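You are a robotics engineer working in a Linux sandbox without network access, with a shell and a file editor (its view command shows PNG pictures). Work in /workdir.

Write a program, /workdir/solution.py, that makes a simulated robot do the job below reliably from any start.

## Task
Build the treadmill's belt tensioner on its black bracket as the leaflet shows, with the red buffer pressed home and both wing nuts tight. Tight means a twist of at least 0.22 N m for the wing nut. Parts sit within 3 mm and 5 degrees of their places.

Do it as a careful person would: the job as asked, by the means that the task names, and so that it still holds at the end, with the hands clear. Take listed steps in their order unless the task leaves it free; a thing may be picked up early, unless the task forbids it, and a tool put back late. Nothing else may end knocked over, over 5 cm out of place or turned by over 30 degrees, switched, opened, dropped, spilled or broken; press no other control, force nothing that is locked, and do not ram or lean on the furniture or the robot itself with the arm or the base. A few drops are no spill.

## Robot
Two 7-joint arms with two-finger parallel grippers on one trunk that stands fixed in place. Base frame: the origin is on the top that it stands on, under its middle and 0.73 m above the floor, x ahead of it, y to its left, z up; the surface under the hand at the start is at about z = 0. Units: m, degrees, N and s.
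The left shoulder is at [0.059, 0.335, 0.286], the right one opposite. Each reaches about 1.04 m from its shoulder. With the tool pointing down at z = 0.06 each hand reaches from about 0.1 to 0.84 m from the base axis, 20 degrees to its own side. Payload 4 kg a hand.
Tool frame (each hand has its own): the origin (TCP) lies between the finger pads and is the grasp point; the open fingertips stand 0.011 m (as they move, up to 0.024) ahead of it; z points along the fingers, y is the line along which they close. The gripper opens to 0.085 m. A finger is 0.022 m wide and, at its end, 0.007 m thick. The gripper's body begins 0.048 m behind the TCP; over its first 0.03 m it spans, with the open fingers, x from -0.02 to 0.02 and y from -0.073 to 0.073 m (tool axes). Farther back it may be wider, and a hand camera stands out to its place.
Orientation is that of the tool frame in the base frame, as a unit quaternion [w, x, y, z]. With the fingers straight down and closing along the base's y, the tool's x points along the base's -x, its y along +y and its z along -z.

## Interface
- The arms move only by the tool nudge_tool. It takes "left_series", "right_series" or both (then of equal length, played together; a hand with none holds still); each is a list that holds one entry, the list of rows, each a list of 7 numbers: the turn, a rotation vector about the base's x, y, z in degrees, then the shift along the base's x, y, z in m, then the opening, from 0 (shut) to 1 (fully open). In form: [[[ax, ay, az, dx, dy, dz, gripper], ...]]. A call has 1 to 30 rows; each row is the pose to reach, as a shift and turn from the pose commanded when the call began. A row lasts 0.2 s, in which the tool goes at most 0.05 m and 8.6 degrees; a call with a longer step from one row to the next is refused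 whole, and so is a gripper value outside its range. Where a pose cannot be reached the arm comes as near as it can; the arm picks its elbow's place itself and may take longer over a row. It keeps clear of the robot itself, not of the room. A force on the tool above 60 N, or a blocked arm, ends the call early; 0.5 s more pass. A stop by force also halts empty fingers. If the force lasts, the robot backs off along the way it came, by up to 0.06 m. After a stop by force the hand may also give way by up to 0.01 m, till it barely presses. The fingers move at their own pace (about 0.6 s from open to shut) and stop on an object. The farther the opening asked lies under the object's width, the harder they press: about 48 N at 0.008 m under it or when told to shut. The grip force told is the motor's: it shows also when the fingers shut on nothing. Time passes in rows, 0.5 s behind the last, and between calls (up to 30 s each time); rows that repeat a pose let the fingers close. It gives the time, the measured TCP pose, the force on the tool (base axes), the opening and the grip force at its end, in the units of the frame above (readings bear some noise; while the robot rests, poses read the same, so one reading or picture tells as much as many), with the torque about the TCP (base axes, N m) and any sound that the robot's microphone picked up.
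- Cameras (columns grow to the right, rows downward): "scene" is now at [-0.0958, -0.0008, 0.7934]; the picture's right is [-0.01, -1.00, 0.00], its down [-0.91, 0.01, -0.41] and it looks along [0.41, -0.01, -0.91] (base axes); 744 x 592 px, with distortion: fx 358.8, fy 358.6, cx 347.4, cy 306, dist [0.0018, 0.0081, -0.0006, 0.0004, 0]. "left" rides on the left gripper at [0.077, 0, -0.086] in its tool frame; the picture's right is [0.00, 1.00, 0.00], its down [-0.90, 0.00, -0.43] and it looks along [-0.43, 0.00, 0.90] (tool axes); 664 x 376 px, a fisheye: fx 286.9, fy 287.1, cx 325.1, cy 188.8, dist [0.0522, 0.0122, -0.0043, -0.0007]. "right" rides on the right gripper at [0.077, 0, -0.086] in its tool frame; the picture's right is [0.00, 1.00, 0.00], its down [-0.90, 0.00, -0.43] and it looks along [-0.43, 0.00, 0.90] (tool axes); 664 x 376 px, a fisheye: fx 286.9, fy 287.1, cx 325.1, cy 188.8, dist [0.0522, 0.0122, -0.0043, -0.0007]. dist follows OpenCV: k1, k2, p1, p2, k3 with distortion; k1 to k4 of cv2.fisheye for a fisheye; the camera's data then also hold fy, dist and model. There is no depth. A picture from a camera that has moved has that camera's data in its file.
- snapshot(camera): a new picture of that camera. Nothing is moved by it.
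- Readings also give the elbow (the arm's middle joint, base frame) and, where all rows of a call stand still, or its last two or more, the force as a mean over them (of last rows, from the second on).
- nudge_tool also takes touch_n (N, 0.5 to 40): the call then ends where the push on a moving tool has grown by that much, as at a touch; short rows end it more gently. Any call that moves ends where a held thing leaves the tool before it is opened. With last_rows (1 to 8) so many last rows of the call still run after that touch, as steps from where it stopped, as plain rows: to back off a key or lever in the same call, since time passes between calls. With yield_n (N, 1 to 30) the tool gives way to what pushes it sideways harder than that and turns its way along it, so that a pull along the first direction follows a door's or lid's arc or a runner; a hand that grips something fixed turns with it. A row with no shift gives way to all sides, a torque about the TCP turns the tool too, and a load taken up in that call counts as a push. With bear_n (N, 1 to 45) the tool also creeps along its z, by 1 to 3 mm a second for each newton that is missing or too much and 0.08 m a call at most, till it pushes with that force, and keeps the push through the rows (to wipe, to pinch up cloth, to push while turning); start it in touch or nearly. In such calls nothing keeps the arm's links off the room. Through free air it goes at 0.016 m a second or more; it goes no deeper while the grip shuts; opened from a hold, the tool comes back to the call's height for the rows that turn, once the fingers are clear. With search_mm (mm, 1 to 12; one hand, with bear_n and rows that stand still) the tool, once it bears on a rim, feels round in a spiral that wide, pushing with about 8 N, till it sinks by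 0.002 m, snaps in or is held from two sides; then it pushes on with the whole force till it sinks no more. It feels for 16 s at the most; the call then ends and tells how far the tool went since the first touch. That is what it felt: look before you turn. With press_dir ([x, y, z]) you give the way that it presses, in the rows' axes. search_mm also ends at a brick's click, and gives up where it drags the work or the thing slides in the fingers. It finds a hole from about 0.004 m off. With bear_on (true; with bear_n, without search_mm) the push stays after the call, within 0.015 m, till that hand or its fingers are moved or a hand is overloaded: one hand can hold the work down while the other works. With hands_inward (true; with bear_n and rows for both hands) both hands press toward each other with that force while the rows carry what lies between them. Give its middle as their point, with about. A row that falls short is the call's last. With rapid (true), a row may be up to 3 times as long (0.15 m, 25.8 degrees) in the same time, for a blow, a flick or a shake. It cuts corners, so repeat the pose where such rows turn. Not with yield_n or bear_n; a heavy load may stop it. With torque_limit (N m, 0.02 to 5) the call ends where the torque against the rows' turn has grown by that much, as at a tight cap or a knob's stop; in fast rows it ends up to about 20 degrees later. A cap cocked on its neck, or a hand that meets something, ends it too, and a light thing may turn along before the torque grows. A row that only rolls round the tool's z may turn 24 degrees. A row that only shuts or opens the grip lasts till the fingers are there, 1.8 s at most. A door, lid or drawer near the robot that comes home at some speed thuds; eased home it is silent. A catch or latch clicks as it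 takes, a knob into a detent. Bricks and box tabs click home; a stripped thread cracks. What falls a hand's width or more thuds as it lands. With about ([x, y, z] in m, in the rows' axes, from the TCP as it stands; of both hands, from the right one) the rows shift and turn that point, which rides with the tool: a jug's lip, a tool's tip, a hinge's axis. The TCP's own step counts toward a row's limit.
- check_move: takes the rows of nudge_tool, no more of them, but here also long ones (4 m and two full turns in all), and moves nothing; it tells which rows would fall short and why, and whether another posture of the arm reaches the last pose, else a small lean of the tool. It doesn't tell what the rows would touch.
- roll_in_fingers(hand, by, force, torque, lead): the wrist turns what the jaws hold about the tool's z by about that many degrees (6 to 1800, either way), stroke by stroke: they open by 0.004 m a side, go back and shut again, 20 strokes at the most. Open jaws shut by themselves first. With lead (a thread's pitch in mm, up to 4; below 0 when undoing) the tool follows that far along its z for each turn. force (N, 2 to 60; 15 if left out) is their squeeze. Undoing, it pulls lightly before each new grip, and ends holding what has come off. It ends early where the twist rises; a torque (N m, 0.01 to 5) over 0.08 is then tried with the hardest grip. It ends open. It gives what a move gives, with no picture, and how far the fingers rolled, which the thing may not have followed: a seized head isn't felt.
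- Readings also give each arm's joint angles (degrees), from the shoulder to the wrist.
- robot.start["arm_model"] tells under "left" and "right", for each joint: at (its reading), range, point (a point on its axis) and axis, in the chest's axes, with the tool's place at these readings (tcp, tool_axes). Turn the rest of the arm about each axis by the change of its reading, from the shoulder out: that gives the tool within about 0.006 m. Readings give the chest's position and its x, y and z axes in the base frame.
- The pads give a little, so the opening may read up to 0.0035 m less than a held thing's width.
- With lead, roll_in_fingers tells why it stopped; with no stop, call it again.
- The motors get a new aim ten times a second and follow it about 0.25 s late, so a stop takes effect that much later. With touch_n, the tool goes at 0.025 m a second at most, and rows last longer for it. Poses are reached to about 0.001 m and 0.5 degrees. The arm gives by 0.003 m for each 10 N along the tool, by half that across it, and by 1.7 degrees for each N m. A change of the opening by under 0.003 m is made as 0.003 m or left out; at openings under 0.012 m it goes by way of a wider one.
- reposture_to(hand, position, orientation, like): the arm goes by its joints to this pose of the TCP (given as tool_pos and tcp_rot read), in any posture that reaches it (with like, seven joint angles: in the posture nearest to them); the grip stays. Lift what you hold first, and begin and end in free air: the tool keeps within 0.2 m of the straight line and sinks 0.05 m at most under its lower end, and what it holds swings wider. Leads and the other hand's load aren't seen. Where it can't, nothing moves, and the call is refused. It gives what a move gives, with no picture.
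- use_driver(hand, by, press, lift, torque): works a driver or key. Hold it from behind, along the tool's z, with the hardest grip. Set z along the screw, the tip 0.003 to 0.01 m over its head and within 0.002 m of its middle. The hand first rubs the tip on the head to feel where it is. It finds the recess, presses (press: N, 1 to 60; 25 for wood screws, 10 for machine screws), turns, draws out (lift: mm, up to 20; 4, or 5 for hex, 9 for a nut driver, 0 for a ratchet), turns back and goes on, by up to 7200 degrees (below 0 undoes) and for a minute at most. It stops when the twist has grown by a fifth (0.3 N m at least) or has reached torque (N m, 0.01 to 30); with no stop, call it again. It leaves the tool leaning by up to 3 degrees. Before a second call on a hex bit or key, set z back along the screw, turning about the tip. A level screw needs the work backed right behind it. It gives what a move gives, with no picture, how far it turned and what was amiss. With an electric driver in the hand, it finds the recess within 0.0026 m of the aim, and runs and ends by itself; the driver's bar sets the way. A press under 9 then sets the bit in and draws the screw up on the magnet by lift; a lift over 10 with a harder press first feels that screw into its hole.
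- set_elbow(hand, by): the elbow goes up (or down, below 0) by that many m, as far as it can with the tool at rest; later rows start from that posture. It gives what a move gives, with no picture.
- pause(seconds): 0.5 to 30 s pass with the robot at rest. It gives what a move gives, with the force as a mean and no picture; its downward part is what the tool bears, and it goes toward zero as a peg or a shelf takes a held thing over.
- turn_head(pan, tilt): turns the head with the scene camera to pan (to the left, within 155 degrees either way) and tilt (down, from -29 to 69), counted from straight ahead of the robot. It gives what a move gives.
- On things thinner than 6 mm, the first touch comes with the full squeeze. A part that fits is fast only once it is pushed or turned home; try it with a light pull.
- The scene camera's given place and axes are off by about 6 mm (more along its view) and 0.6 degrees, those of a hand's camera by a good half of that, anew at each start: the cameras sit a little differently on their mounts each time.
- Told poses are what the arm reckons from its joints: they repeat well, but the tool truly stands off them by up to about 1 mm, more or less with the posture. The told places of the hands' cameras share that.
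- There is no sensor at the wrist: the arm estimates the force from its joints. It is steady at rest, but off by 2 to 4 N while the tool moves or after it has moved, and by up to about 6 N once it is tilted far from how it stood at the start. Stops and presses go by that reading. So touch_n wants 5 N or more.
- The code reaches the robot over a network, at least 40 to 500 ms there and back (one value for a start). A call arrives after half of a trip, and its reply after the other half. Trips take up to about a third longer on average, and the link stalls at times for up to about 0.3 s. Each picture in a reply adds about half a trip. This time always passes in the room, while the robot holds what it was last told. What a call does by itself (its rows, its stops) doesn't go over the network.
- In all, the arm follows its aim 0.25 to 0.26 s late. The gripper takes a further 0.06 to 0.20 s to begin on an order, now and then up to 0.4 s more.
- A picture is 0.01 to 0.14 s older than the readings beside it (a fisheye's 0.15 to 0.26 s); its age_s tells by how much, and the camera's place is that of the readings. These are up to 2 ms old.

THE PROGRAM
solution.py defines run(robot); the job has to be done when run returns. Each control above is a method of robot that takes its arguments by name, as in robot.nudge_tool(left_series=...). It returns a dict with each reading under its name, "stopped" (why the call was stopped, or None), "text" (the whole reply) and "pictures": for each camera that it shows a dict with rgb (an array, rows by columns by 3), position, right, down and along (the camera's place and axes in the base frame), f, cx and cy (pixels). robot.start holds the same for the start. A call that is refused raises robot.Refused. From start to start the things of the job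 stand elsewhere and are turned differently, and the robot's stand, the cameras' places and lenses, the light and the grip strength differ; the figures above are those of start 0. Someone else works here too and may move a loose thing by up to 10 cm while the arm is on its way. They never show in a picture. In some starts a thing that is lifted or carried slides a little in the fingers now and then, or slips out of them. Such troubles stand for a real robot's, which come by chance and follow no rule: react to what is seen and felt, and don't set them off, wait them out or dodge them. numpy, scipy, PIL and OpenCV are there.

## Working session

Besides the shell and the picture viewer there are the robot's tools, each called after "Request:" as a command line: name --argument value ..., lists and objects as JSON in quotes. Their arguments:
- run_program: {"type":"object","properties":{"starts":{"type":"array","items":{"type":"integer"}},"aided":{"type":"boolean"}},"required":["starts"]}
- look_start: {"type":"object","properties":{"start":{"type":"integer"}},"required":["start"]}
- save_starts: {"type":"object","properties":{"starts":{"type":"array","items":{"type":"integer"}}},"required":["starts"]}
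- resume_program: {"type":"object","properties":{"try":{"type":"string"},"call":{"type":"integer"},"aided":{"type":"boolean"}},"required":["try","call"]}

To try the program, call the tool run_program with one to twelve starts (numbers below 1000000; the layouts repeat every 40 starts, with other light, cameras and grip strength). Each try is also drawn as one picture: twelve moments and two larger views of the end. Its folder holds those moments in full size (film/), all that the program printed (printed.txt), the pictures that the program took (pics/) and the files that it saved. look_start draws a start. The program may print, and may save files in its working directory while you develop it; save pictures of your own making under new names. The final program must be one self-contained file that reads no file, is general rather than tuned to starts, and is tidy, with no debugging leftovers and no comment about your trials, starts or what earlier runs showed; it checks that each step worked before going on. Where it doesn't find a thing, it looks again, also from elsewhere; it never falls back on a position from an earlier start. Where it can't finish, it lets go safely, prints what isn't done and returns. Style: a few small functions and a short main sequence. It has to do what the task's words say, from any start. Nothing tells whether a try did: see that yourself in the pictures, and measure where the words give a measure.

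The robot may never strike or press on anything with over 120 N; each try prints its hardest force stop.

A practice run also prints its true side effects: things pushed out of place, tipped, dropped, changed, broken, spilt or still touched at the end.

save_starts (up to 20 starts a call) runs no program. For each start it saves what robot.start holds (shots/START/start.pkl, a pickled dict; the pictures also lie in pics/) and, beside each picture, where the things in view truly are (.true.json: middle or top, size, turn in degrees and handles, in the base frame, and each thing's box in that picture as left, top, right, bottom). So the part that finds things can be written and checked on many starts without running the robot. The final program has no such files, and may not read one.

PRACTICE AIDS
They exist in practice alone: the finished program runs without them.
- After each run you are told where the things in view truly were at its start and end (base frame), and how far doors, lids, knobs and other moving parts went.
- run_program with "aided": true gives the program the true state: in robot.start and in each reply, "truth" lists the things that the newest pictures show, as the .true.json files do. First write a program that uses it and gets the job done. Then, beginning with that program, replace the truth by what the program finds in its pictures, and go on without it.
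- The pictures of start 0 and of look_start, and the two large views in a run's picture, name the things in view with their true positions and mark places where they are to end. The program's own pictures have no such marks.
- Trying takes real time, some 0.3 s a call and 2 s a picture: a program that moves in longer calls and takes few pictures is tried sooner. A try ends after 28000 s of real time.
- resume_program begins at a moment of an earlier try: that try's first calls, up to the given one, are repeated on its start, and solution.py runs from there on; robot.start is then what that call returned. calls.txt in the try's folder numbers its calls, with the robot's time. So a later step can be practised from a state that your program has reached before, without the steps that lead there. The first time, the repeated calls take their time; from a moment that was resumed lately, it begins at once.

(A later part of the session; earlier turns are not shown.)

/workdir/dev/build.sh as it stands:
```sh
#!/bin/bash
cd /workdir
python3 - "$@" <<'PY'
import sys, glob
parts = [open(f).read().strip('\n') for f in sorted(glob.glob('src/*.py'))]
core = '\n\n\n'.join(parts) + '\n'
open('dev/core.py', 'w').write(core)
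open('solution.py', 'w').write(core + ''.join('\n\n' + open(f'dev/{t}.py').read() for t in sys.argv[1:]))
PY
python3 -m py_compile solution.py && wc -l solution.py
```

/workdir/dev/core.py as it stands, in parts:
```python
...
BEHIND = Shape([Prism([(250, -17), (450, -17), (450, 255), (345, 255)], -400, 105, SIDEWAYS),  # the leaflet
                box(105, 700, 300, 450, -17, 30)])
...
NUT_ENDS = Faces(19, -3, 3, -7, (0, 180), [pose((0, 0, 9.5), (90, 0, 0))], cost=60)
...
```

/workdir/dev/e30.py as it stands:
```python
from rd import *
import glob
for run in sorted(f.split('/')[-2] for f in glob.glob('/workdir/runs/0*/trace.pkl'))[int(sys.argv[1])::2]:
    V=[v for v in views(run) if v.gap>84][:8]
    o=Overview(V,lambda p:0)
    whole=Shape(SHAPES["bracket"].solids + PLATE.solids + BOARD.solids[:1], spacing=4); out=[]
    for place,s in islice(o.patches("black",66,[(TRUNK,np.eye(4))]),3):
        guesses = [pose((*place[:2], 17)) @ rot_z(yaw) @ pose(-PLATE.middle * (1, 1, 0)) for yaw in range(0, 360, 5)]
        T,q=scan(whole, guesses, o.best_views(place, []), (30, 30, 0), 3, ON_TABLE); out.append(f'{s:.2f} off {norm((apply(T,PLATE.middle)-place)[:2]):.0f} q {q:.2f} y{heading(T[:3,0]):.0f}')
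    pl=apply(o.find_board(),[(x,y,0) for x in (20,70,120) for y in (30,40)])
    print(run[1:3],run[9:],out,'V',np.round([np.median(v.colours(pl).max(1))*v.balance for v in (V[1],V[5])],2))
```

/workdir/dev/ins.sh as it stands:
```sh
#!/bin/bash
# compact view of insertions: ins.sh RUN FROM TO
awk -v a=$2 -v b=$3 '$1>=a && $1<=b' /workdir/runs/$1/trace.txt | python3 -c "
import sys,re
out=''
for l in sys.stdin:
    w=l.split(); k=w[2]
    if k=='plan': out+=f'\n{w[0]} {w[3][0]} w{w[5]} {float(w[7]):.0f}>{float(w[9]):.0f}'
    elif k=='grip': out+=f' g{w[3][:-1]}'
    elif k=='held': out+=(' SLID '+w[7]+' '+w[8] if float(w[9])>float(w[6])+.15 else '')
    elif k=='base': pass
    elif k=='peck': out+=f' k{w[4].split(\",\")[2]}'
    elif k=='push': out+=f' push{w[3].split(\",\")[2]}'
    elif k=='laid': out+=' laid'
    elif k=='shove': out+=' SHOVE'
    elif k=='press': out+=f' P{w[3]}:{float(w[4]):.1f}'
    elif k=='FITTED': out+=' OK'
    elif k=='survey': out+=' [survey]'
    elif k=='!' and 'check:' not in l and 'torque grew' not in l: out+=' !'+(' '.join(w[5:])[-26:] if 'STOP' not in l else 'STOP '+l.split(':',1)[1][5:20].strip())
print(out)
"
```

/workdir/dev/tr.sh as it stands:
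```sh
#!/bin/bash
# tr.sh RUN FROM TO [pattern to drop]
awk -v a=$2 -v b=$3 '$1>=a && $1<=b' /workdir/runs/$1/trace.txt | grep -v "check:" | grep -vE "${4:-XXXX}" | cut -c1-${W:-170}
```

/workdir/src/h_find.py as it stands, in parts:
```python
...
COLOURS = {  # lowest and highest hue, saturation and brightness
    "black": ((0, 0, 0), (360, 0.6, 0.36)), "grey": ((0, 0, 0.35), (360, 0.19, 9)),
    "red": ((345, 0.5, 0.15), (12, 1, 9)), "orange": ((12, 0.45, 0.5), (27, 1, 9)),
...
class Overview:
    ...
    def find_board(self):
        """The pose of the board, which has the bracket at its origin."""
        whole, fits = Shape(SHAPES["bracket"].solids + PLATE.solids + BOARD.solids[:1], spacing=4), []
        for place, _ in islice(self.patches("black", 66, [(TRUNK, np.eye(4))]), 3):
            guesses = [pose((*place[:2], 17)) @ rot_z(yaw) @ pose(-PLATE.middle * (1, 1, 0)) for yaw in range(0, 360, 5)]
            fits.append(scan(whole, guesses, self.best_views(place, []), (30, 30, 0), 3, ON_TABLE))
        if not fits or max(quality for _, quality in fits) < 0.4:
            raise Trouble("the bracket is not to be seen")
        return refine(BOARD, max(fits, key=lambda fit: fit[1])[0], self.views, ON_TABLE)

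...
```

```bash
cd /workdir && sed -i 's/"black": ((0, 0, 0), (360, 0.6, 0.36))/"black": ((0, 0, 0), (360, 0.45, 0.42))/; s/(30, 30, 0), 3, ON_TABLE/(48, 48, 0), 3, ON_TABLE/' src/h_find.py && sed -i 's/(30, 30, 0), 3/(48, 48, 0), 3/' dev/e30.py && dev/build.sh t_log t_dev; export OMP_NUM_THREADS=1
(dev/py e30.py 0 > /tmp/a.txt &  dev/py e30.py 1 > /tmp/b.txt; wait); cat /tmp/a.txt /tmp/b.txt | cut -c1-100; cat dev/e3.py | head -30
```

```text
1605 solution.py
19 42 ['0.58 off 37 q 0.74 y-90', '0.43 off 53 q 0.70 y-90', '0.38 off 63 q 0.13 y98'] V [0.28 0.33]
19 51 ['0.55 off 38 q 0.73 y-90', '0.40 off 52 q 0.73 y-90', '0.38 off 69 q 0.17 y91'] V [0.29 0.32]
19 63 ['0.56 off 38 q 0.68 y-90', '0.43 off 53 q 0.76 y-90', '0.23 off 39 q 0.17 y90'] V [0.29 0.28]
20 100 ['0.57 off 37 q 0.74 y-90', '0.44 off 53 q 0.74 y-90'] V [0.3  0.37]
20 108 ['0.51 off 37 q 0.66 y-90', '0.42 off 53 q 0.66 y-90', '0.23 off 46 q 0.23 y90'] V [0.3  0.35
20 116 ['0.58 off 38 q 0.68 y-90', '0.41 off 52 q 0.71 y-90', '0.37 off 50 q 0.20 y104'] V [0.27 0.3
20 82 ['0.44 off 38 q 0.56 y-90', '0.31 off 53 q 0.62 y-90', '0.17 off 52 q 0.18 y90'] V [0.31 0.35]
20 87 ['0.54 off 36 q 0.71 y-90', '0.42 off 54 q 0.71 y-90', '0.31 off 45 q 0.23 y90'] V [0.28 0.35]
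20 94 ['0.54 off 36 q 0.77 y-90', '0.43 off 55 q 0.77 y-90'] V [0.28 0.35]
19 50 ['0.52 off 38 q 0.75 y-90', '0.42 off 52 q 0.70 y-90', '0.16 off 68 q 0.21 y-90'] V [0.29 0.35
19 54 ['0.56 off 36 q 0.56 y-90', '0.43 off 54 q 0.56 y-90'] V [0.27 0.31]
19 75 ['0.56 off 37 q 0.70 y-90', '0.39 off 53 q 0.71 y-90', '0.37 off 76 q 0.14 y89'] V [0.31 0.34]
20 103 ['0.51 off 40 q 0.77 y-90', '0.44 off 50 q 0.74 y-90'] V [0.31 0.3 ]
20 111 ['0.52 off 37 q 0.68 y-90', '0.43 off 53 q 0.68 y-90'] V [0.32 0.38]
20 119 ['0.57 off 38 q 0.78 y-90', '0.44 off 52 q 0.78 y-90', '0.18 off 68 q 0.22 y90'] V [0.28 0.33
20 85 ['0.57 off 38 q 0.73 y-90', '0.44 off 52 q 0.73 y-90'] V [0.29 0.33]
20 90 ['0.58 off 38 q 0.75 y-90', '0.43 off 53 q 0.64 y-90', '0.20 off 30 q 0.24 y89'] V [0.27 0.32]
20 97 ['0.52 off 37 q 0.72 y-90', '0.39 off 74 q 0.20 y90', '0.37 off 53 q 0.67 y-90'] V [0.27 0.35]
from data import *
ref=pickle.load(open('ref.pkl','rb'))
for run in RUNS[int(sys.argv[1])::int(sys.argv[2])]:
    d=dataset(run); t0=time.time(); o=Overview(d['survey']); o.dump=[]
    B=o.find_board(); E=inv(d['board'])@B; t1=time.time()
    things=[(TRUNK,np.eye(4)),(PLATE,B),(BRACKET,B)]
    parts=o.find_parts([k for k,c,t in d['parts']],things)
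    s=f'{run[9:]} B{E[:3,3]}{turn_of(E)[2]:.1f} {t1-t0:.0f}s {time.time()-t1:.0f}s'
    for kind,fits in o.dump:
        s+=f' {kind[:3]}'
        for q,p,sc in fits:
            e=min(norm(p.middle-c) for k,c,t in d['parts'] if k==kind)
            t=min(d['parts'],key=lambda r:norm(r[1]-p.middle))[2]; dt=angle_between(p.pose[:3,2],UP)-t['tilt']
            s+=(f' {q*100:.0f}/{sc*100:.0f}'+(f'(e{e:.0f})' if e>3 else '')+(f'(t{dt:.0f})' if abs(dt)>8 else '') if e<10 else f' x{q*100:.0f}/{sc*100:.0f}'+(str(np.round(p.middle)) if q>.7 else ''))
    miss=[k for k,c,t in d['parts'] if not any(p.kind==k and norm(p.middle-c)<10 for p in parts)]
    print(s,'MISS' if miss else '',*miss,flush=True)
```

```bash
cd /workdir && export OMP_NUM_THREADS=1 && sed -i "s/elif k=='held': .*/elif k=='held': out+=(' SLID '+w[7]+w[8] if float(w[9])>float(w[6]) and float(w[9])>=float(w[12]) else ' TURNED '+w[10]+w[11] if float(w[12])>float(w[6]) else '')/" dev/ins.sh && (dev/py smoke.py 63 2>&1 | tail -3 & dev/py smoke.py 77 2>&1 | tail -3; wait)
```

```text
fitted 12
fitted 12
```

Request:
run_program --starts '[121,123,124,125,126,127,128,129,132,133,135,136]' --aided true

```text
start 121: the program ran to its end; ended at 663 s after 362 calls; force stops 0; side effects: none; picture: runs/021_start121/film.png
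truly, at the start (base frame, m): pivot bush middle [0.155, 0.209, 0.011], turned -116.0 degrees; swing arm middle [0.268, 0.157, 0.05], turned 103.0 degrees; thick washer middle [0.38, 0.1, 0.019], turned -90.0 degrees; axle spacer middle [0.17, -0.088, 0.006], turned -6.0 degrees; ball bearing middle [0.22, -0.27, 0.022], turned -90.0 degrees; idler pulley middle [0.087, -0.192, 0.014], turned 129.0 degrees; ball bearing middle [0.385, -0.27, 0.022], turned -90.0 degrees; thick washer middle [0.38, -0.195, 0.019], turned -90.0 degrees; belt guide middle [0.262, -0.342, 0.04], turned 110.0 degrees; stop buffer middle [0.2, 0.149, 0.021], turned -56.0 degrees; wing nut middle [0.358, 0.065, 0.017], turned -177.0 degrees; wing nut middle [0.35, -0.138, 0.017], turned 152.0 degrees; tensioner leaflet middle [0.6, 0.15, 0.133], turned -90.0 degrees; peg tin middle [0.61, -0.26, 0.02], turned -90.0 degrees; peg middle [0.59, -0.35, 0.008], turned -6.0 degrees; peg middle [0.595, -0.405, 0.008], turned 5.0 degrees
truly, at the end (base frame, m): swing arm middle [0.252, -0.043, 0.062], turned -90.0 degrees; thick washer middle [0.252, 0.005, 0.041], turned -83.0 degrees; axle spacer middle [0.251, -0.09, 0.043], turned 23.0 degrees; ball bearing middle [0.252, -0.091, 0.07], turned -79.0 degrees; idler pulley middle [0.087, -0.192, 0.014], turned 129.0 degrees; ball bearing middle [0.385, -0.27, 0.022], turned -90.0 degrees; thick washer middle [0.38, -0.195, 0.019], turned -90.0 degrees; belt guide middle [0.262, -0.342, 0.04], turned 110.0 degrees; stop buffer middle [0.251, -0.045, 0.029], turned -76.0 degrees; wing nut middle [0.251, 0.005, 0.053], turned -146.0 degrees; wing nut middle [0.348, -0.136, 0.017], turned 152.0 degrees; teal t-shirt middle [0.532, -0.728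, 0.022], its own corners (two of the hem, then the upper outer ends) [[0.574, -0.748, 0.001], [0.539, -0.714, 0.022], [0.616, -0.795, 0.003], [0.564, -0.654, 0.001]], the middle of its top edge [0.432, -0.806, 0.004], 24% lying open; serviette middle [0.09, -0.823, 0.017], its own corners [[0.093, -0.754, 0.003], [0.021, -0.81, 0.001], [0.07, -0.959, 0.001], [0.17, -0.82, 0.001]], 34% lying open
326 bearing: the bearing sticks on its pin
338 bearing: the bearing sticks on its pin
362 Not done: bearing, pulley, bearing, washer, nut, guide

start 123: the program ran to its end; ended at 781 s after 369 calls; force stops 0; side effects: none; picture: runs/021_start123/film.png
truly, at the start (base frame, m): pivot bush middle [0.151, 0.088, 0.011], turned -5.0 degrees; swing arm middle [0.259, 0.184, 0.051], turned 165.0 degrees; thick washer middle [0.38, 0.05, 0.019], turned -90.0 degrees; axle spacer middle [0.145, -0.155, 0.006], turned 12.0 degrees; ball bearing middle [0.22, -0.32, 0.022], turned -90.0 degrees; idler pulley middle [0.11, -0.05, 0.014], turned 141.0 degrees; ball bearing middle [0.385, -0.32, 0.022], turned -90.0 degrees; thick washer middle [0.38, -0.245, 0.019], turned -90.0 degrees; belt guide middle [0.228, -0.418, 0.04], turned 48.0 degrees; stop buffer middle [0.167, -0.219, 0.012], turned -11.0 degrees; wing nut middle [0.362, -0.001, 0.017], turned -80.0 degrees; wing nut middle [0.379, -0.406, 0.017], turned 98.0 degrees; tensioner parts board middle [0.335, -0.1, 0.011], turned -90.0 degrees; tensioner leaflet middle [0.6, 0.1, 0.133], turned -90.0 degrees; tensioner bracket middle [0.25, -0.1, 0.035], turned -90.0 degrees; peg middle [0.595, -0.455, 0.008], turned 5.0 degrees
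truly, at the end (base frame, m): swing arm middle [0.251, -0.095, 0.062], turned -89.0 degrees; thick washer middle [0.251, -0.047, 0.041], turned -84.0 degrees; axle spacer middle [0.252, -0.142, 0.043], turned 14.0 degrees; ball bearing middle [0.252, -0.143, 0.069], turned -91.0 degrees; idler pulley middle [0.11, -0.05, 0.014], turned 141.0 degrees; ball bearing middle [0.385, -0.32, 0.022], turned -90.0 degrees; thick washer middle [0.38, -0.245, 0.019], turned -90.0 degrees; belt guide middle [0.228, -0.418, 0.04], turned 48.0 degrees; stop buffer middle [0.251, -0.096, 0.029], turned 2.0 degrees; wing nut middle [0.251, -0.046, 0.053], turned 40.0 degrees; wing nut middle [0.38, -0.41, 0.016], turned 98.0 degrees; teal t-shirt middle [0.532, -0.778, 0.022], its own corners (two of the hem, then the upper outer ends) [[0.574, -0.798, 0.001], [0.539, -0.764, 0.022], [0.616, -0.845, 0.003], [0.564, -0.704, 0.001]], the middle of its top edge [0.432, -0.856, 0.004], 24% lying open; serviette middle [0.09, -0.873, 0.017], its own corners [[0.093, -0.804, 0.003], [0.021, -0.86, 0.001], [0.07, -1.009, 0.001], [0.17, -0.87, 0.001]], 34% lying open
333 bearing: the bearing sticks on its pin
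345 bearing: the bearing sticks on its pin
369 Not done: bearing, pulley, bearing, washer, nut, guide

start 124: the program ran to its end; ended at 758 s after 386 calls; force stops 0; side effects: none; picture: runs/021_start124/film.png
truly, at the start (base frame, m): pivot bush middle [0.261, 0.025, 0.02], turned 178.0 degrees; swing arm middle [0.25, 0.181, 0.044], turned 14.0 degrees; thick washer middle [0.38, 0.0, 0.019], turned -90.0 degrees; axle spacer middle [0.183, -0.303, 0.015], turned 46.0 degrees; ball bearing middle [0.22, -0.37, 0.022], turned -90.0 degrees; idler pulley middle [0.3, -0.32, 0.023], turned -90.0 degrees; ball bearing middle [0.385, -0.37, 0.022], turned -90.0 degrees; thick washer middle [0.38, -0.295, 0.019], turned -90.0 degrees; belt guide middle [0.253, -0.445, 0.04], turned -72.0 degrees; stop buffer middle [0.122, -0.142, 0.012], turned -55.0 degrees; wing nut middle [0.402, -0.047, 0.017], turned 57.0 degrees; wing nut middle [0.48, -0.193, 0.017], turned 33.0 degrees; tensioner parts board middle [0.335, -0.15, 0.011], turned -90.0 degrees; tensioner bracket middle [0.25, -0.15, 0.035], turned -90.0 degrees; tensioner leaflet middle [0.6, 0.05, 0.133], turned -90.0 degrees; peg middle [0.59, -0.45, 0.008], turned -6.0 degrees
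truly, at the end (base frame, m): swing arm middle [0.252, -0.143, 0.062], turned -90.0 degrees; thick washer middle [0.252, -0.096, 0.041], turned -95.0 degrees; axle spacer middle [0.251, -0.191, 0.043], turned -18.0 degrees; ball bearing middle [0.252, -0.191, 0.069], turned -91.0 degrees; idler pulley middle [0.3, -0.32, 0.023], turned -90.0 degrees; ball bearing middle [0.385, -0.37, 0.022], turned -90.0 degrees; thick washer middle [0.38, -0.295, 0.019], turned -90.0 degrees; belt guide middle [0.253, -0.445, 0.04], turned -72.0 degrees; stop buffer middle [0.251, -0.145, 0.029], turned -50.0 degrees; wing nut middle [0.251, -0.095, 0.053], turned 21.0 degrees; wing nut middle [0.478, -0.195, 0.017], turned 33.0 degrees; teal t-shirt middle [0.532, -0.828, 0.022], its own corners (two of the hem, then the upper outer ends) [[0.574, -0.848, 0.001], [0.539, -0.814, 0.022], [0.616, -0.895, 0.003], [0.564, -0.754, 0.001]], the middle of its top edge [0.432, -0.906, 0.004], 24% lying open
350 bearing: the bearing sticks on its pin
362 bearing: the bearing sticks on its pin
386 Not done: bearing, pulley, bearing, washer, nut, guide

start 125: the program ran to its end; ended at 1698 s after 933 calls; force stops 0; side effects: none; picture: runs/021_start125/film.png
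truly, at the start (base frame, m): pivot bush middle [0.151, 0.224, 0.011], turned 84.0 degrees; swing arm middle [0.248, 0.106, 0.046], turned 77.0 degrees; thick washer middle [0.38, 0.05, 0.019], turned -90.0 degrees; axle spacer middle [0.288, -0.256, 0.015], turned -61.0 degrees; ball bearing middle [0.22, -0.32, 0.022], turned -90.0 degrees; idler pulley middle [0.106, -0.077, 0.014], turned -129.0 degrees; ball bearing middle [0.385, -0.32, 0.022], turned -90.0 degrees; thick washer middle [0.38, -0.245, 0.019], turned -90.0 degrees; belt guide middle [0.182, -0.381, 0.04], turned -128.0 degrees; stop buffer middle [0.078, 0.076, 0.012], turned -2.0 degrees; wing nut middle [0.433, -0.003, 0.017], turned 58.0 degrees; wing nut middle [0.457, -0.312, 0.017], turned 107.0 degrees; tensioner leaflet middle [0.602, 0.127, 0.133], turned -90.0 degrees; peg middle [0.59, -0.4, 0.008], turned -6.0 degrees; peg middle [0.595, -0.455, 0.008], turned 5.0 degrees; peg tin middle [0.61, -0.31, 0.02], turned -90.0 degrees
truly, at the end (base frame, m): swing arm middle [0.251, -0.094, 0.062], turned -93.0 degrees; thick washer middle [0.253, -0.046, 0.041], turned -104.0 degrees; idler pulley middle [0.249, -0.142, 0.063], turned -125.0 degrees; ball bearing middle [0.249, -0.141, 0.073], turned -42.0 degrees; thick washer middle [0.249, -0.141, 0.079], turned -72.0 degrees; belt guide middle [0.249, -0.184, 0.048], turned -92.0 degrees; wing nut middle [0.252, -0.046, 0.053], turned -82.0 degrees; wing nut middle [0.249, -0.141, 0.092], turned -138.0 degrees; teal t-shirt middle [0.532, -0.778, 0.022], its own corners (two of the hem, then the upper outer ends) [[0.574, -0.798, 0.001], [0.539, -0.764, 0.022], [0.616, -0.845, 0.003], [0.564, -0.704, 0.001]], the middle of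 its top edge [0.432, -0.856, 0.004], 24% lying open; serviette middle [0.09, -0.873, 0.017], its own corners [[0.093, -0.804, 0.003], [0.021, -0.86, 0.001], [0.07, -1.009, 0.001], [0.17, -0.87, 0.001]], 34% lying open
378 nut: the nut is no longer where it was

start 126: the program ran to its end; ended at 1154 s after 641 calls; force stops 0; side effects: none; picture: runs/021_start126/film.png
truly, at the start (base frame, m): pivot bush middle [0.103, -0.006, 0.011], turned 49.0 degrees; swing arm middle [0.159, 0.178, 0.046], turned 63.0 degrees; thick washer middle [0.33, 0.15, 0.019], turned -90.0 degrees; axle spacer middle [0.088, -0.09, 0.006], turned 96.0 degrees; ball bearing middle [0.17, -0.22, 0.022], turned -90.0 degrees; idler pulley middle [0.25, -0.147, 0.023], turned 139.0 degrees; ball bearing middle [0.335, -0.22, 0.022], turned -90.0 degrees; thick washer middle [0.33, -0.145, 0.019], turned -90.0 degrees; belt guide middle [0.265, -0.272, 0.04], turned 61.0 degrees; stop buffer middle [0.052, 0.127, 0.012], turned 85.0 degrees; wing nut middle [0.314, 0.228, 0.017], turned -20.0 degrees; wing nut middle [0.429, -0.241, 0.017], turned 16.0 degrees; peg middle [0.545, -0.355, 0.008], turned 5.0 degrees; peg middle [0.54, -0.3, 0.008], turned -6.0 degrees; tensioner leaflet middle [0.55, 0.2, 0.133], turned -90.0 degrees; peg tin middle [0.56, -0.21, 0.02], turned -90.0 degrees
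truly, at the end (base frame, m): swing arm middle [0.2, 0.007, 0.062], turned -92.0 degrees; thick washer middle [0.201, 0.055, 0.041], turned -128.0 degrees; idler pulley middle [0.199, -0.04, 0.063], turned 137.0 degrees; ball bearing middle [0.199, -0.04, 0.072], turned -109.0 degrees; thick washer middle [0.199, -0.04, 0.079], turned -97.0 degrees; belt guide middle [0.2, -0.083, 0.048], turned 90.0 degrees; stop buffer middle [0.201, 0.005, 0.029], turned 74.0 degrees; wing nut middle [0.201, 0.055, 0.053], turned -86.0 degrees; wing nut middle [0.198, -0.04, 0.092], turned -122.0 degrees; teal t-shirt middle [0.482, -0.678, 0.022], its own corners (two of the hem, then the upper outer ends) [[0.524, -0.698, 0.001], [0.489, -0.664, 0.022], [0.566, -0.745, 0.003], [0.514, -0.604, 0.001]], the middle of its top edge [0.382, -0.756, 0.004], 24% lying open; serviette middle [0.04, -0.773, 0.017], its own corners [[0.043, -0.704, 0.003], [-0.029, -0.76, 0.001], [0.02, -0.909, 0.001], [0.12, -0.77, 0.001]], 34% lying open

start 127: the program ran to its end; ended at 1230 s after 699 calls; force stops 0; side effects: none; picture: runs/021_start127/film.png
truly, at the start (base frame, m): pivot bush middle [0.245, 0.133, 0.02], turned -49.0 degrees; swing arm middle [0.238, 0.249, 0.046], turned 16.0 degrees; thick washer middle [0.38, 0.1, 0.019], turned -90.0 degrees; axle spacer middle [0.134, -0.089, 0.006], turned -110.0 degrees; ball bearing middle [0.22, -0.27, 0.022], turned -90.0 degrees; idler pulley middle [0.311, -0.232, 0.023], turned 10.0 degrees; ball bearing middle [0.385, -0.27, 0.022], turned -90.0 degrees; thick washer middle [0.38, -0.195, 0.019], turned -90.0 degrees; belt guide middle [0.216, -0.405, 0.014], turned -81.0 degrees; stop buffer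 middle [0.181, 0.182, 0.021], turned -132.0 degrees; wing nut middle [0.449, 0.042, 0.017], turned -21.0 degrees; wing nut middle [0.391, -0.069, 0.017], turned -22.0 degrees; tensioner leaflet middle [0.6, 0.15, 0.133], turned -90.0 degrees; tensioner parts board middle [0.335, -0.05, 0.011], turned -90.0 degrees; peg tin middle [0.61, -0.26, 0.02], turned -90.0 degrees; tensioner bracket middle [0.25, -0.05, 0.035], turned -90.0 degrees
truly, at the end (base frame, m): swing arm middle [0.251, -0.042, 0.062], turned -92.0 degrees; thick washer middle [0.252, 0.006, 0.041], turned -78.0 degrees; idler pulley middle [0.249, -0.09, 0.063], turned 13.0 degrees; ball bearing middle [0.249, -0.089, 0.073], turned -59.0 degrees; thick washer middle [0.249, -0.089, 0.079], turned -68.0 degrees; belt guide middle [0.251, -0.133, 0.048], turned -89.0 degrees; stop buffer middle [0.251, -0.044, 0.029], turned -150.0 degrees; wing nut middle [0.249, -0.089, 0.092], turned 118.0 degrees; wing nut middle [0.251, 0.006, 0.053], turned 37.0 degrees; teal t-shirt middle [0.532, -0.728, 0.022], its own corners (two of the hem, then the upper outer ends) [[0.574, -0.748, 0.001], [0.539, -0.714, 0.022], [0.616, -0.795, 0.003], [0.564, -0.654, 0.001]], the middle of its top edge [0.432, -0.806, 0.004], 24% lying open; serviette middle [0.09, -0.823, 0.017], its own corners [[0.093, -0.754, 0.003], [0.021, -0.81, 0.001], [0.07, -0.959, 0.001], [0.17, -0.82, 0.001]], 34% lying open
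524 nut: the nut is no longer where it was

start 128: the program ran to its end; ended at 1310 s after 738 calls; force stops 0; side effects: none; picture: runs/021_start128/film.png
truly, at the start (base frame, m): pivot bush middle [0.259, -0.182, 0.02], turned -9.0 degrees; swing arm middle [0.137, 0.198, 0.042], turned 160.0 degrees; thick washer middle [0.38, 0.1, 0.019], turned -90.0 degrees; axle spacer middle [0.137, 0.01, 0.006], turned -63.0 degrees; ball bearing middle [0.22, -0.27, 0.022], turned -90.0 degrees; idler pulley middle [0.292, -0.244, 0.023], turned -177.0 degrees; ball bearing middle [0.385, -0.27, 0.022], turned -90.0 degrees; thick washer middle [0.38, -0.195, 0.019], turned -90.0 degrees; belt guide middle [0.223, -0.347, 0.04], turned 28.0 degrees; stop buffer middle [0.129, -0.121, 0.012], turned -90.0 degrees; wing nut middle [0.411, 0.011, 0.017], turned 25.0 degrees; wing nut middle [0.352, -0.139, 0.017], turned -153.0 degrees; teal t-shirt middle [0.532, -0.728, 0.022], its own corners (two of the hem, then the upper outer ends) [[0.574, -0.748, 0.001], [0.539, -0.714, 0.022], [0.616, -0.795, 0.003], [0.564, -0.654, 0.001]], the middle of its top edge [0.432, -0.806, 0.004], 24% lying open; tensioner parts board middle [0.335, -0.05, 0.011], turned -90.0 degrees; tensioner bracket middle [0.25, -0.05, 0.035], turned -90.0 degrees; peg middle [0.595, -0.405, 0.008], turned 5.0 degrees
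truly, at the end (base frame, m): swing arm middle [0.25, -0.042, 0.062], turned -92.0 degrees; thick washer middle [0.252, 0.005, 0.041], turned -88.0 degrees; idler pulley middle [0.249, -0.09, 0.063], turned -171.0 degrees; ball bearing middle [0.249, -0.09, 0.072], turned -54.0 degrees; thick washer middle [0.249, -0.089, 0.079], turned -69.0 degrees; belt guide middle [0.25, -0.133, 0.048], turned -91.0 degrees; stop buffer middle [0.251, -0.045, 0.029], turned -83.0 degrees; wing nut middle [0.252, 0.005, 0.053], turned -86.0 degrees; wing nut middle [0.249, -0.09, 0.092], turned -136.0 degrees; teal t-shirt middle [0.532, -0.728, 0.022], its own corners (two of the hem, then the upper outer ends) [[0.574, -0.748, 0.001], [0.539, -0.714, 0.022], [0.616, -0.795, 0.003], [0.564, -0.654, 0.001]], the middle of its top edge [0.432, -0.806, 0.004], 24% lying open; serviette middle [0.09, -0.823, 0.017], its own corners [[0.093, -0.754, 0.003], [0.021, -0.81, 0.001], [0.07, -0.959, 0.001], [0.17, -0.82, 0.001]], 34% lying open

start 129: the program ran to its end; ended at 1140 s after 571 calls; force stops 0; side effects: none; picture: runs/021_start129/film.png
truly, at the start (base frame, m): pivot bush middle [0.101, 0.087, 0.011], turned -177.0 degrees; swing arm middle [0.195, 0.135, 0.049], turned -115.0 degrees; thick washer middle [0.33, 0.05, 0.019], turned -90.0 degrees; axle spacer middle [0.208, -0.219, 0.015], turned -14.0 degrees; ball bearing middle [0.17, -0.32, 0.022], turned -90.0 degrees; idler pulley middle [0.25, -0.27, 0.023], turned -90.0 degrees; ball bearing middle [0.335, -0.32, 0.022], turned -90.0 degrees; thick washer middle [0.33, -0.245, 0.019], turned -90.0 degrees; belt guide middle [0.263, -0.38, 0.04], turned -25.0 degrees; stop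 buffer middle [0.064, -0.125, 0.012], turned -58.0 degrees; wing nut middle [0.359, 0.137, 0.017], turned 111.0 degrees; wing nut middle [0.342, -0.389, 0.017], turned 171.0 degrees; peg middle [0.545, -0.455, 0.008], turned 5.0 degrees; peg middle [0.54, -0.4, 0.008], turned -6.0 degrees; tensioner leaflet middle [0.55, 0.1, 0.133], turned -90.0 degrees; peg tin middle [0.56, -0.31, 0.02], turned -90.0 degrees
truly, at the end (base frame, m): swing arm middle [0.2, -0.093, 0.062], turned -92.0 degrees; thick washer middle [0.202, -0.045, 0.041], turned -99.0 degrees; ball bearing middle [0.198, -0.141, 0.053], turned 150.0 degrees; idler pulley middle [0.199, -0.141, 0.063], turned -59.0 degrees; ball bearing middle [0.199, -0.141, 0.072], turned -31.0 degrees; thick washer middle [0.198, -0.142, 0.079], turned -45.0 degrees; belt guide middle [0.199, -0.184, 0.048], turned 90.0 degrees; stop buffer middle [0.201, -0.096, 0.029], turned -54.0 degrees; wing nut middle [0.201, -0.046, 0.053], turned -148.0 degrees; wing nut middle [0.198, -0.141, 0.092], turned -122.0 degrees; teal t-shirt middle [0.482, -0.778, 0.022], its own corners (two of the hem, then the upper outer ends) [[0.524, -0.798, 0.001], [0.489, -0.764, 0.022], [0.566, -0.845, 0.003], [0.514, -0.704, 0.001]], the middle of its top edge [0.382, -0.856, 0.004], 24% lying open

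start 132: the program ran to its end; ended at 1098 s after 593 calls; force stops 0; side effects: none; picture: runs/021_start132/film.png
truly, at the start (base frame, m): pivot bush middle [0.116, -0.11, 0.011], turned 110.0 degrees; swing arm middle [0.272, 0.141, 0.051], turned 107.0 degrees; thick washer middle [0.38, 0.1, 0.019], turned -90.0 degrees; axle spacer middle [0.185, 0.078, 0.015], turned 131.0 degrees; ball bearing middle [0.22, -0.27, 0.022], turned -90.0 degrees; idler pulley middle [0.044, -0.111, 0.014], turned -103.0 degrees; ball bearing middle [0.385, -0.27, 0.022], turned -90.0 degrees; thick washer middle [0.38, -0.195, 0.019], turned -90.0 degrees; belt guide middle [0.299, -0.348, 0.04], turned 126.0 degrees; stop buffer middle [0.214, 0.235, 0.021], turned 93.0 degrees; wing nut middle [0.422, -0.005, 0.017], turned -113.0 degrees; wing nut middle [0.481, -0.248, 0.017], turned 147.0 degrees; tensioner leaflet middle [0.6, 0.15, 0.133], turned -90.0 degrees; peg tin middle [0.61, -0.26, 0.02], turned -90.0 degrees; peg middle [0.59, -0.35, 0.008], turned -6.0 degrees; peg middle [0.595, -0.405, 0.008], turned 5.0 degrees
truly, at the end (base frame, m): pivot bush middle [0.25, 0.006, 0.028], turned 141.0 degrees; swing arm middle [0.251, -0.041, 0.062], turned -89.0 degrees; thick washer middle [0.251, 0.006, 0.041], turned -98.0 degrees; idler pulley middle [0.252, -0.089, 0.063], turned -69.0 degrees; ball bearing middle [0.252, -0.088, 0.073], turned -59.0 degrees; thick washer middle [0.253, -0.089, 0.079], turned -66.0 degrees; belt guide middle [0.299, -0.348, 0.04], turned 126.0 degrees; stop buffer middle [0.251, -0.044, 0.029], turned 67.0 degrees; wing nut middle [0.25, 0.006, 0.053], turned -147.0 degrees; wing nut middle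 [0.487, -0.243, 0.014], turned 131.0 degrees; teal t-shirt middle [0.532, -0.728, 0.022], its own corners (two of the hem, then the upper outer ends) [[0.574, -0.748, 0.001], [0.539, -0.714, 0.022], [0.616, -0.795, 0.003], [0.564, -0.654, 0.001]], the middle of its top edge [0.432, -0.806, 0.004], 24% lying open; serviette middle [0.09, -0.823, 0.017], its own corners [[0.093, -0.754, 0.003], [0.021, -0.81, 0.001], [0.07, -0.959, 0.001], [0.17, -0.82, 0.001]], 34% lying open
508 nut: the fingers did not get hold of the nut
513 nut: the nut is no longer where it was
546 nut: the nut could not be taken as it lay
551 nut: the nut could not be taken as it lay
593 Not done: nut, guide

start 133: the program ran to its end; ended at 1079 s after 596 calls; force stops 0; side effects: none; picture: runs/021_start133/film.png
truly, at the start (base frame, m): pivot bush middle [0.152, 0.288, 0.011], turned 114.0 degrees; swing arm middle [0.3, 0.212, 0.054], turned -90.0 degrees; thick washer middle [0.38, 0.15, 0.019], turned -90.0 degrees; axle spacer middle [0.128, 0.018, 0.006], turned 167.0 degrees; ball bearing middle [0.22, -0.22, 0.022], turned -90.0 degrees; idler pulley middle [0.095, -0.109, 0.014], turned -70.0 degrees; ball bearing middle [0.385, -0.22, 0.022], turned -90.0 degrees; thick washer middle [0.38, -0.145, 0.019], turned -90.0 degrees; belt guide middle [0.187, -0.286, 0.04], turned -30.0 degrees; stop buffer middle [0.222, 0.274, 0.021], turned -42.0 degrees; wing nut middle [0.436, 0.1, 0.017], turned 94.0 degrees; wing nut middle [0.39, -0.314, 0.017], turned -138.0 degrees; tensioner leaflet middle [0.6, 0.2, 0.133], turned -90.0 degrees; tensioner parts board middle [0.335, 0.0, 0.011], turned -90.0 degrees; tensioner bracket middle [0.25, 0.0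, 0.035], turned -90.0 degrees; peg tin middle [0.61, -0.21, 0.02], turned -90.0 degrees
truly, at the end (base frame, m): swing arm middle [0.25, 0.008, 0.062], turned -93.0 degrees; thick washer middle [0.252, 0.055, 0.041], turned -99.0 degrees; idler pulley middle [0.247, -0.039, 0.063], turned -47.0 degrees; ball bearing middle [0.248, -0.04, 0.072], turned -97.0 degrees; thick washer middle [0.248, -0.04, 0.079], turned -100.0 degrees; belt guide middle [0.248, -0.083, 0.048], turned -91.0 degrees; stop buffer middle [0.25, 0.005, 0.029], turned -66.0 degrees; wing nut middle [0.251, 0.055, 0.053], turned -86.0 degrees; wing nut middle [0.248, -0.039, 0.092], turned -122.0 degrees; teal t-shirt middle [0.532, -0.678, 0.022], its own corners (two of the hem, then the upper outer ends) [[0.574, -0.698, 0.001], [0.539, -0.664, 0.022], [0.616, -0.745, 0.003], [0.564, -0.604, 0.001]], the middle of its top edge [0.432, -0.756, 0.004], 24% lying open; serviette middle [0.09, -0.773, 0.017], its own corners [[0.093, -0.704, 0.003], [0.021, -0.76, 0.001], [0.07, -0.909, 0.001], [0.17, -0.77, 0.001]], 34% lying open

start 135: the program ran to its end; ended at 1527 s after 866 calls; force stops 0; side effects: none; picture: runs/021_start135/film.png
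truly, at the start (base frame, m): pivot bush middle [0.114, 0.002, 0.011], turned 66.0 degrees; swing arm middle [0.3, 0.162, 0.054], turned -90.0 degrees; thick washer middle [0.38, 0.1, 0.019], turned -90.0 degrees; axle spacer middle [0.201, -0.183, 0.015], turned 96.0 degrees; ball bearing middle [0.22, -0.27, 0.022], turned -90.0 degrees; idler pulley middle [0.306, -0.188, 0.023], turned 2.0 degrees; ball bearing middle [0.385, -0.27, 0.022], turned -90.0 degrees; thick washer middle [0.38, -0.195, 0.019], turned -90.0 degrees; belt guide middle [0.25, -0.327, 0.04], turned -52.0 degrees; stop buffer middle [0.21, 0.149, 0.021], turned -104.0 degrees; wing nut middle [0.47, 0.041, 0.017], turned -107.0 degrees; wing nut middle [0.364, -0.072, 0.017], turned 136.0 degrees; peg middle [0.595, -0.405, 0.008], turned 5.0 degrees; tensioner leaflet middle [0.6, 0.15, 0.133], turned -90.0 degrees; peg middle [0.59, -0.35, 0.008], turned -6.0 degrees; peg tin middle [0.61, -0.26, 0.02], turned -90.0 degrees
truly, at the end (base frame, m): swing arm middle [0.249, -0.041, 0.062], turned -93.0 degrees; thick washer middle [0.251, 0.006, 0.041], turned -81.0 degrees; idler pulley middle [0.247, -0.089, 0.063], turned -40.0 degrees; ball bearing middle [0.247, -0.089, 0.072], turned -46.0 degrees; thick washer middle [0.247, -0.089, 0.079], turned -54.0 degrees; belt guide middle [0.248, -0.132, 0.048], turned -91.0 degrees; stop buffer middle [0.25, -0.044, 0.029], turned -144.0 degrees; wing nut middle [0.247, -0.089, 0.092], turned -122.0 degrees; wing nut middle [0.251, 0.006, 0.053], turned -143.0 degrees; teal t-shirt middle [0.532, -0.728, 0.022], its own corners (two of the hem, then the upper outer ends) [[0.574, -0.748, 0.001], [0.539, -0.714, 0.022], [0.616,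 -0.795, 0.003], [0.564, -0.654, 0.001]], the middle of its top edge [0.432, -0.806, 0.004], 24% lying open; serviette middle [0.09, -0.823, 0.017], its own corners [[0.093, -0.754, 0.003], [0.021, -0.81, 0.001], [0.07, -0.959, 0.001], [0.17, -0.82, 0.001]], 34% lying open
45 bush: the left hand was stopped on its way
114 buffer: the buffer is no longer where it was
156 buffer: the right hand was stopped on its way

start 136: the program ran to its end; ended at 1532 s after 898 calls; force stops 0; side effects: none; picture: runs/021_start136/film.png
truly, at the start (base frame, m): pivot bush middle [0.106, 0.109, 0.011], turned 121.0 degrees; swing arm middle [0.295, 0.133, 0.052], turned -98.0 degrees; thick washer middle [0.38, 0.1, 0.019], turned -90.0 degrees; axle spacer middle [0.126, 0.011, 0.006], turned 0.0 degrees; ball bearing middle [0.22, -0.27, 0.022], turned -90.0 degrees; idler pulley middle [0.1, -0.168, 0.014], turned 52.0 degrees; ball bearing middle [0.385, -0.27, 0.022], turned -90.0 degrees; thick washer middle [0.38, -0.195, 0.019], turned -90.0 degrees; belt guide middle [0.216, -0.394, 0.031], turned -112.0 degrees; stop buffer middle [0.191, 0.25, 0.021], turned 21.0 degrees; wing nut middle [0.401, -0.052, 0.017], turned 87.0 degrees; wing nut middle [0.481, -0.095, 0.017], turned 145.0 degrees; tensioner leaflet middle [0.6, 0.15, 0.133], turned -90.0 degrees; tensioner parts board middle [0.335, -0.05, 0.011], turned -90.0 degrees; tensioner bracket middle [0.25, -0.05, 0.035], turned -90.0 degrees; peg tin middle [0.61, -0.26, 0.02], turned -90.0 degrees
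truly, at the end (base frame, m): swing arm middle [0.25, -0.043, 0.062], turned -93.0 degrees; thick washer middle [0.251, 0.004, 0.041], turned -81.0 degrees; idler pulley middle [0.248, -0.091, 0.063], turned 56.0 degrees; ball bearing middle [0.248, -0.09, 0.072], turned -49.0 degrees; thick washer middle [0.248, -0.091, 0.079], turned -70.0 degrees; belt guide middle [0.249, -0.134, 0.048], turned -92.0 degrees; stop buffer middle [0.251, -0.046, 0.029], turned 0.0 degrees; wing nut middle [0.252, 0.004, 0.053], turned -140.0 degrees; wing nut middle [0.248, -0.091, 0.092], turned 118.0 degrees; teal t-shirt middle [0.532, -0.728, 0.022], its own corners (two of the hem, then the upper outer ends) [[0.574, -0.748, 0.001], [0.539, -0.714, 0.022], [0.616, -0.795, 0.003], [0.564, -0.654, 0.001]], the middle of its top edge [0.432, -0.806, 0.004], 24% lying open; serviette middle [0.09, -0.823, 0.017], its own corners [[0.093, -0.754, 0.003], [0.021, -0.81, 0.001], [0.07, -0.959, 0.001], [0.17, -0.82, 0.001]], 34% lying open
358 bearing: the left hand was stopped on its way
696 nut: the nut is no longer where it was
```

```bash
cd /workdir; W=150 dev/tr.sh 021_start121 305 362 "fetch|inspect"; for s in 123 124 125 126 127 128 129 132 133 135 136; do echo -n "$s: "; dev/ins.sh 021_start$s 0 2000 | grep -E "w30 " | grep -E " k" | tail -2 | cut -c1-200 | tr '\n' '|'; echo; done
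```

```text
311 568s held bearing <0.1,0.6,-0.0 0.1,-0.1,-0.0> 0.62 <3.6,4.3,-5.5 1.9,-0.1,0.0> 0.46 <3.6,4.3,-5.5 1.9,-0.1,0.0> 0.39
311 568s base <0.1,1.1,-0.1 -0.0,-0.0,-0.1> 0.77
313 575s peck 0.0,0.0 0.0,-1.0,26.1 0.1,-0.7,1.1 29.60 26.80
314 577s push 0.5,-2.2,22.6 -1.4,2.8,18.8 29.20
319 585s press 0 23.54 -0.6,0.3,1.7 14.10 
320 587s press 25 23.44 -2.0,4.0,15.0 14.10 
321 588s press 38 23.34 -2.9,6.2,23.3 14.10 
323 590s press 50 21.04 -3.1,7.1,29.7 14.50 
326 594s ! bearing: the bearing sticks on its pin
331 607s press 0 20.84 -1.4,3.0,9.2 14.50 
332 608s press 25 20.74 -1.9,4.5,15.3 14.50 
333 610s press 38 20.74 -1.3,5.8,23.3 14.50 
335 612s press 50 18.54 -2.0,6.6,28.3 12.00 
336 614s !    STOP 336 nudge_tool stopped in row 6 (left hand): the held thing left the tool; the commanded pose is now the measured one
338 616s ! bearing: the bearing sticks on its pin
343 629s press 0 18.74 -2.1,1.7,8.8 13.70 
344 630s press 25 18.64 -1.8,2.7,16.5 14.10 
345 632s press 38 18.64 -2.5,4.2,22.7 14.10 
346 633s press 50 18.04 -3.1,6.0,29.7 14.10 
349 637s ! bearing: the bearing sticks on its pin
354 650s press 0 18.14 -1.5,1.2,9.0 13.70 
355 651s press 25 17.84 -1.8,3.2,17.1 14.10 
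356 652s press 38 17.84 -2.5,5.6,25.5 14.50 
357 654s press 50 16.84 -2.3,6.5,29.8 14.70 
360 657s ! bearing: the bearing sticks on its pin
362 663s ! Not done: bearing, pulley, bearing, washer, nut, guide
362 663s end real 1313.25 cpu 82.27
123: 307 l w30 10>10 g29.2 k26.5 push23.5 P0:23.4 P25:23.3 P38:23.2 P50:20.6 !bearing sticks on its pin P0:20.6 P25:20.5 P38:20.5 P50:18.2 !STOP held thing left !bearing sticks on its pin P0:18.0 P25:17.9 |
124: 324 l w30 10>10 g29.1 k26.7 push24.4 P0:23.9 P25:23.9 P38:23.9 P50:20.6 !bearing sticks on its pin P0:20.4 P25:20.4 P38:20.2 P50:17.9 !STOP held thing left !bearing sticks on its pin P0:17.9 P25:17.9 |
125: 536 l w30 10>10 g29.2 k26.3 push21.7 P0:21.5 P25:21.4 P38:0.6 OK|614 r w30 0>0 g30.0 k4.0 k3.7 k3.9 k4.0 k3.9 k4.2 k4.1 k3.9 k3.8 k3.9 k3.8 k4.0 k3.9 k4.2 k4.0 k4.2 k4.2 k4.3 k3.9 SLID <0.6,-0.1,-2.21.5,8.0,-0.0> k10.8 k10.9 k10.9 k10.8 k10.0 k10.4 k10.4 k10.5 k10.|
126: 355 l w30 0>0 g29.6 k23.9 push16.7 P0:16.7 P25:15.7 P38:0.9 OK|447 l w30 0>0 g30.0 k3.3 k3.1 push0.5 P0:5.6 P25:5.1 P38:0.4 OK|
127: 370 l w30 0>0 g29.2 k23.3 push17.2 P0:17.6 P25:17.4 P38:0.3 OK|436 r w30 0>0 g29.7 k4.0 k2.1 push0.8 P0:6.6 P25:5.2 P38:0.4 OK|
128: 468 l w30 0>0 g29.1 k24.4 push20.4 P0:20.2 P25:20.2 P38:0.8 OK|539 r w30 0>0 g29.6 k2.3 push0.4 P0:5.0 P25:4.5 P38:0.3 OK|
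129: 303 l w30 10>10 g29.3 k25.8 push22.8 P0:23.6 P25:23.5 P38:23.2 P50:0.7 OK|381 r w30 0>0 g30.0 k3.9 push2.8 P0:4.6 P25:0.3 OK|
132: 304 l w30 0>0 g28.7 k28.1 k25.8 push21.2 P0:21.6 P25:21.5 P38:5.8 P50:0.5 OK|381 r w30 0>0 g28.7 k3.9 k3.9 k3.8 k3.6 k3.9 k4.0 k4.0 k4.0 k3.9 k3.8 k4.1 k4.1 k3.9 k4.1 k3.9 k4.0 k4.0 k3.8 k3.9 SLID <-0.0,-0.1,-1.3-0.8,6.8,0.1> k12.0 k12.0 k11.8 k11.6 k11.5 k11.4 k2.9 push1.1 P0|
133: 317 l w30 0>0 g29.6 k23.5 push17.7 P0:17.3 P25:17.2 P38:-0.0 OK|393 l w30 0>0 g30.0 k4.8 k4.4 k4.5 k4.6 k4.7 k1.9 P0:7.2 P25:5.2 P38:3.5 P50:-0.3 OK|
135: 515 r w30 0>0 g29.7 k4.9 k3.5 k3.7 k3.8 k4.0 k3.8 k3.7 k3.7 k3.9 k4.3 k4.1 k4.1 k4.0 k4.0 k4.1 k4.0 k4.2 k3.8 k3.7 k11.9 k11.3 k10.9 k11.3 k11.2 k11.6 k11.2 k10.9 k10.6 k11.1 k11.2 k11.6 k11.5 k11.5 k|669 r w30 0>0 g29.0 k11.0 k2.1 push1.6 P0:6.6 P25:6.2 P38:0.6 OK|
136: 395 l w30 0>0 g29.2 k25.4 push21.1 P0:20.7 P25:20.5 P38:-0.2 OK|473 r w30 0>0 g28.8 k5.1 k4.8 k3.6 k3.8 k3.6 k3.9 k3.9 k4.1 k3.7 k3.8 k3.6 k3.6 k3.6 k3.7 k3.7 k4.1 k6.4 k6.1 k6.0 SLID <-0.7,0.1,-3.80.7,4.6,0.0> k10.0 k9.7 k9.7 k9.7 k10.0 k10.1 k9.7 k9.7 k9.8 k9.5 |
```

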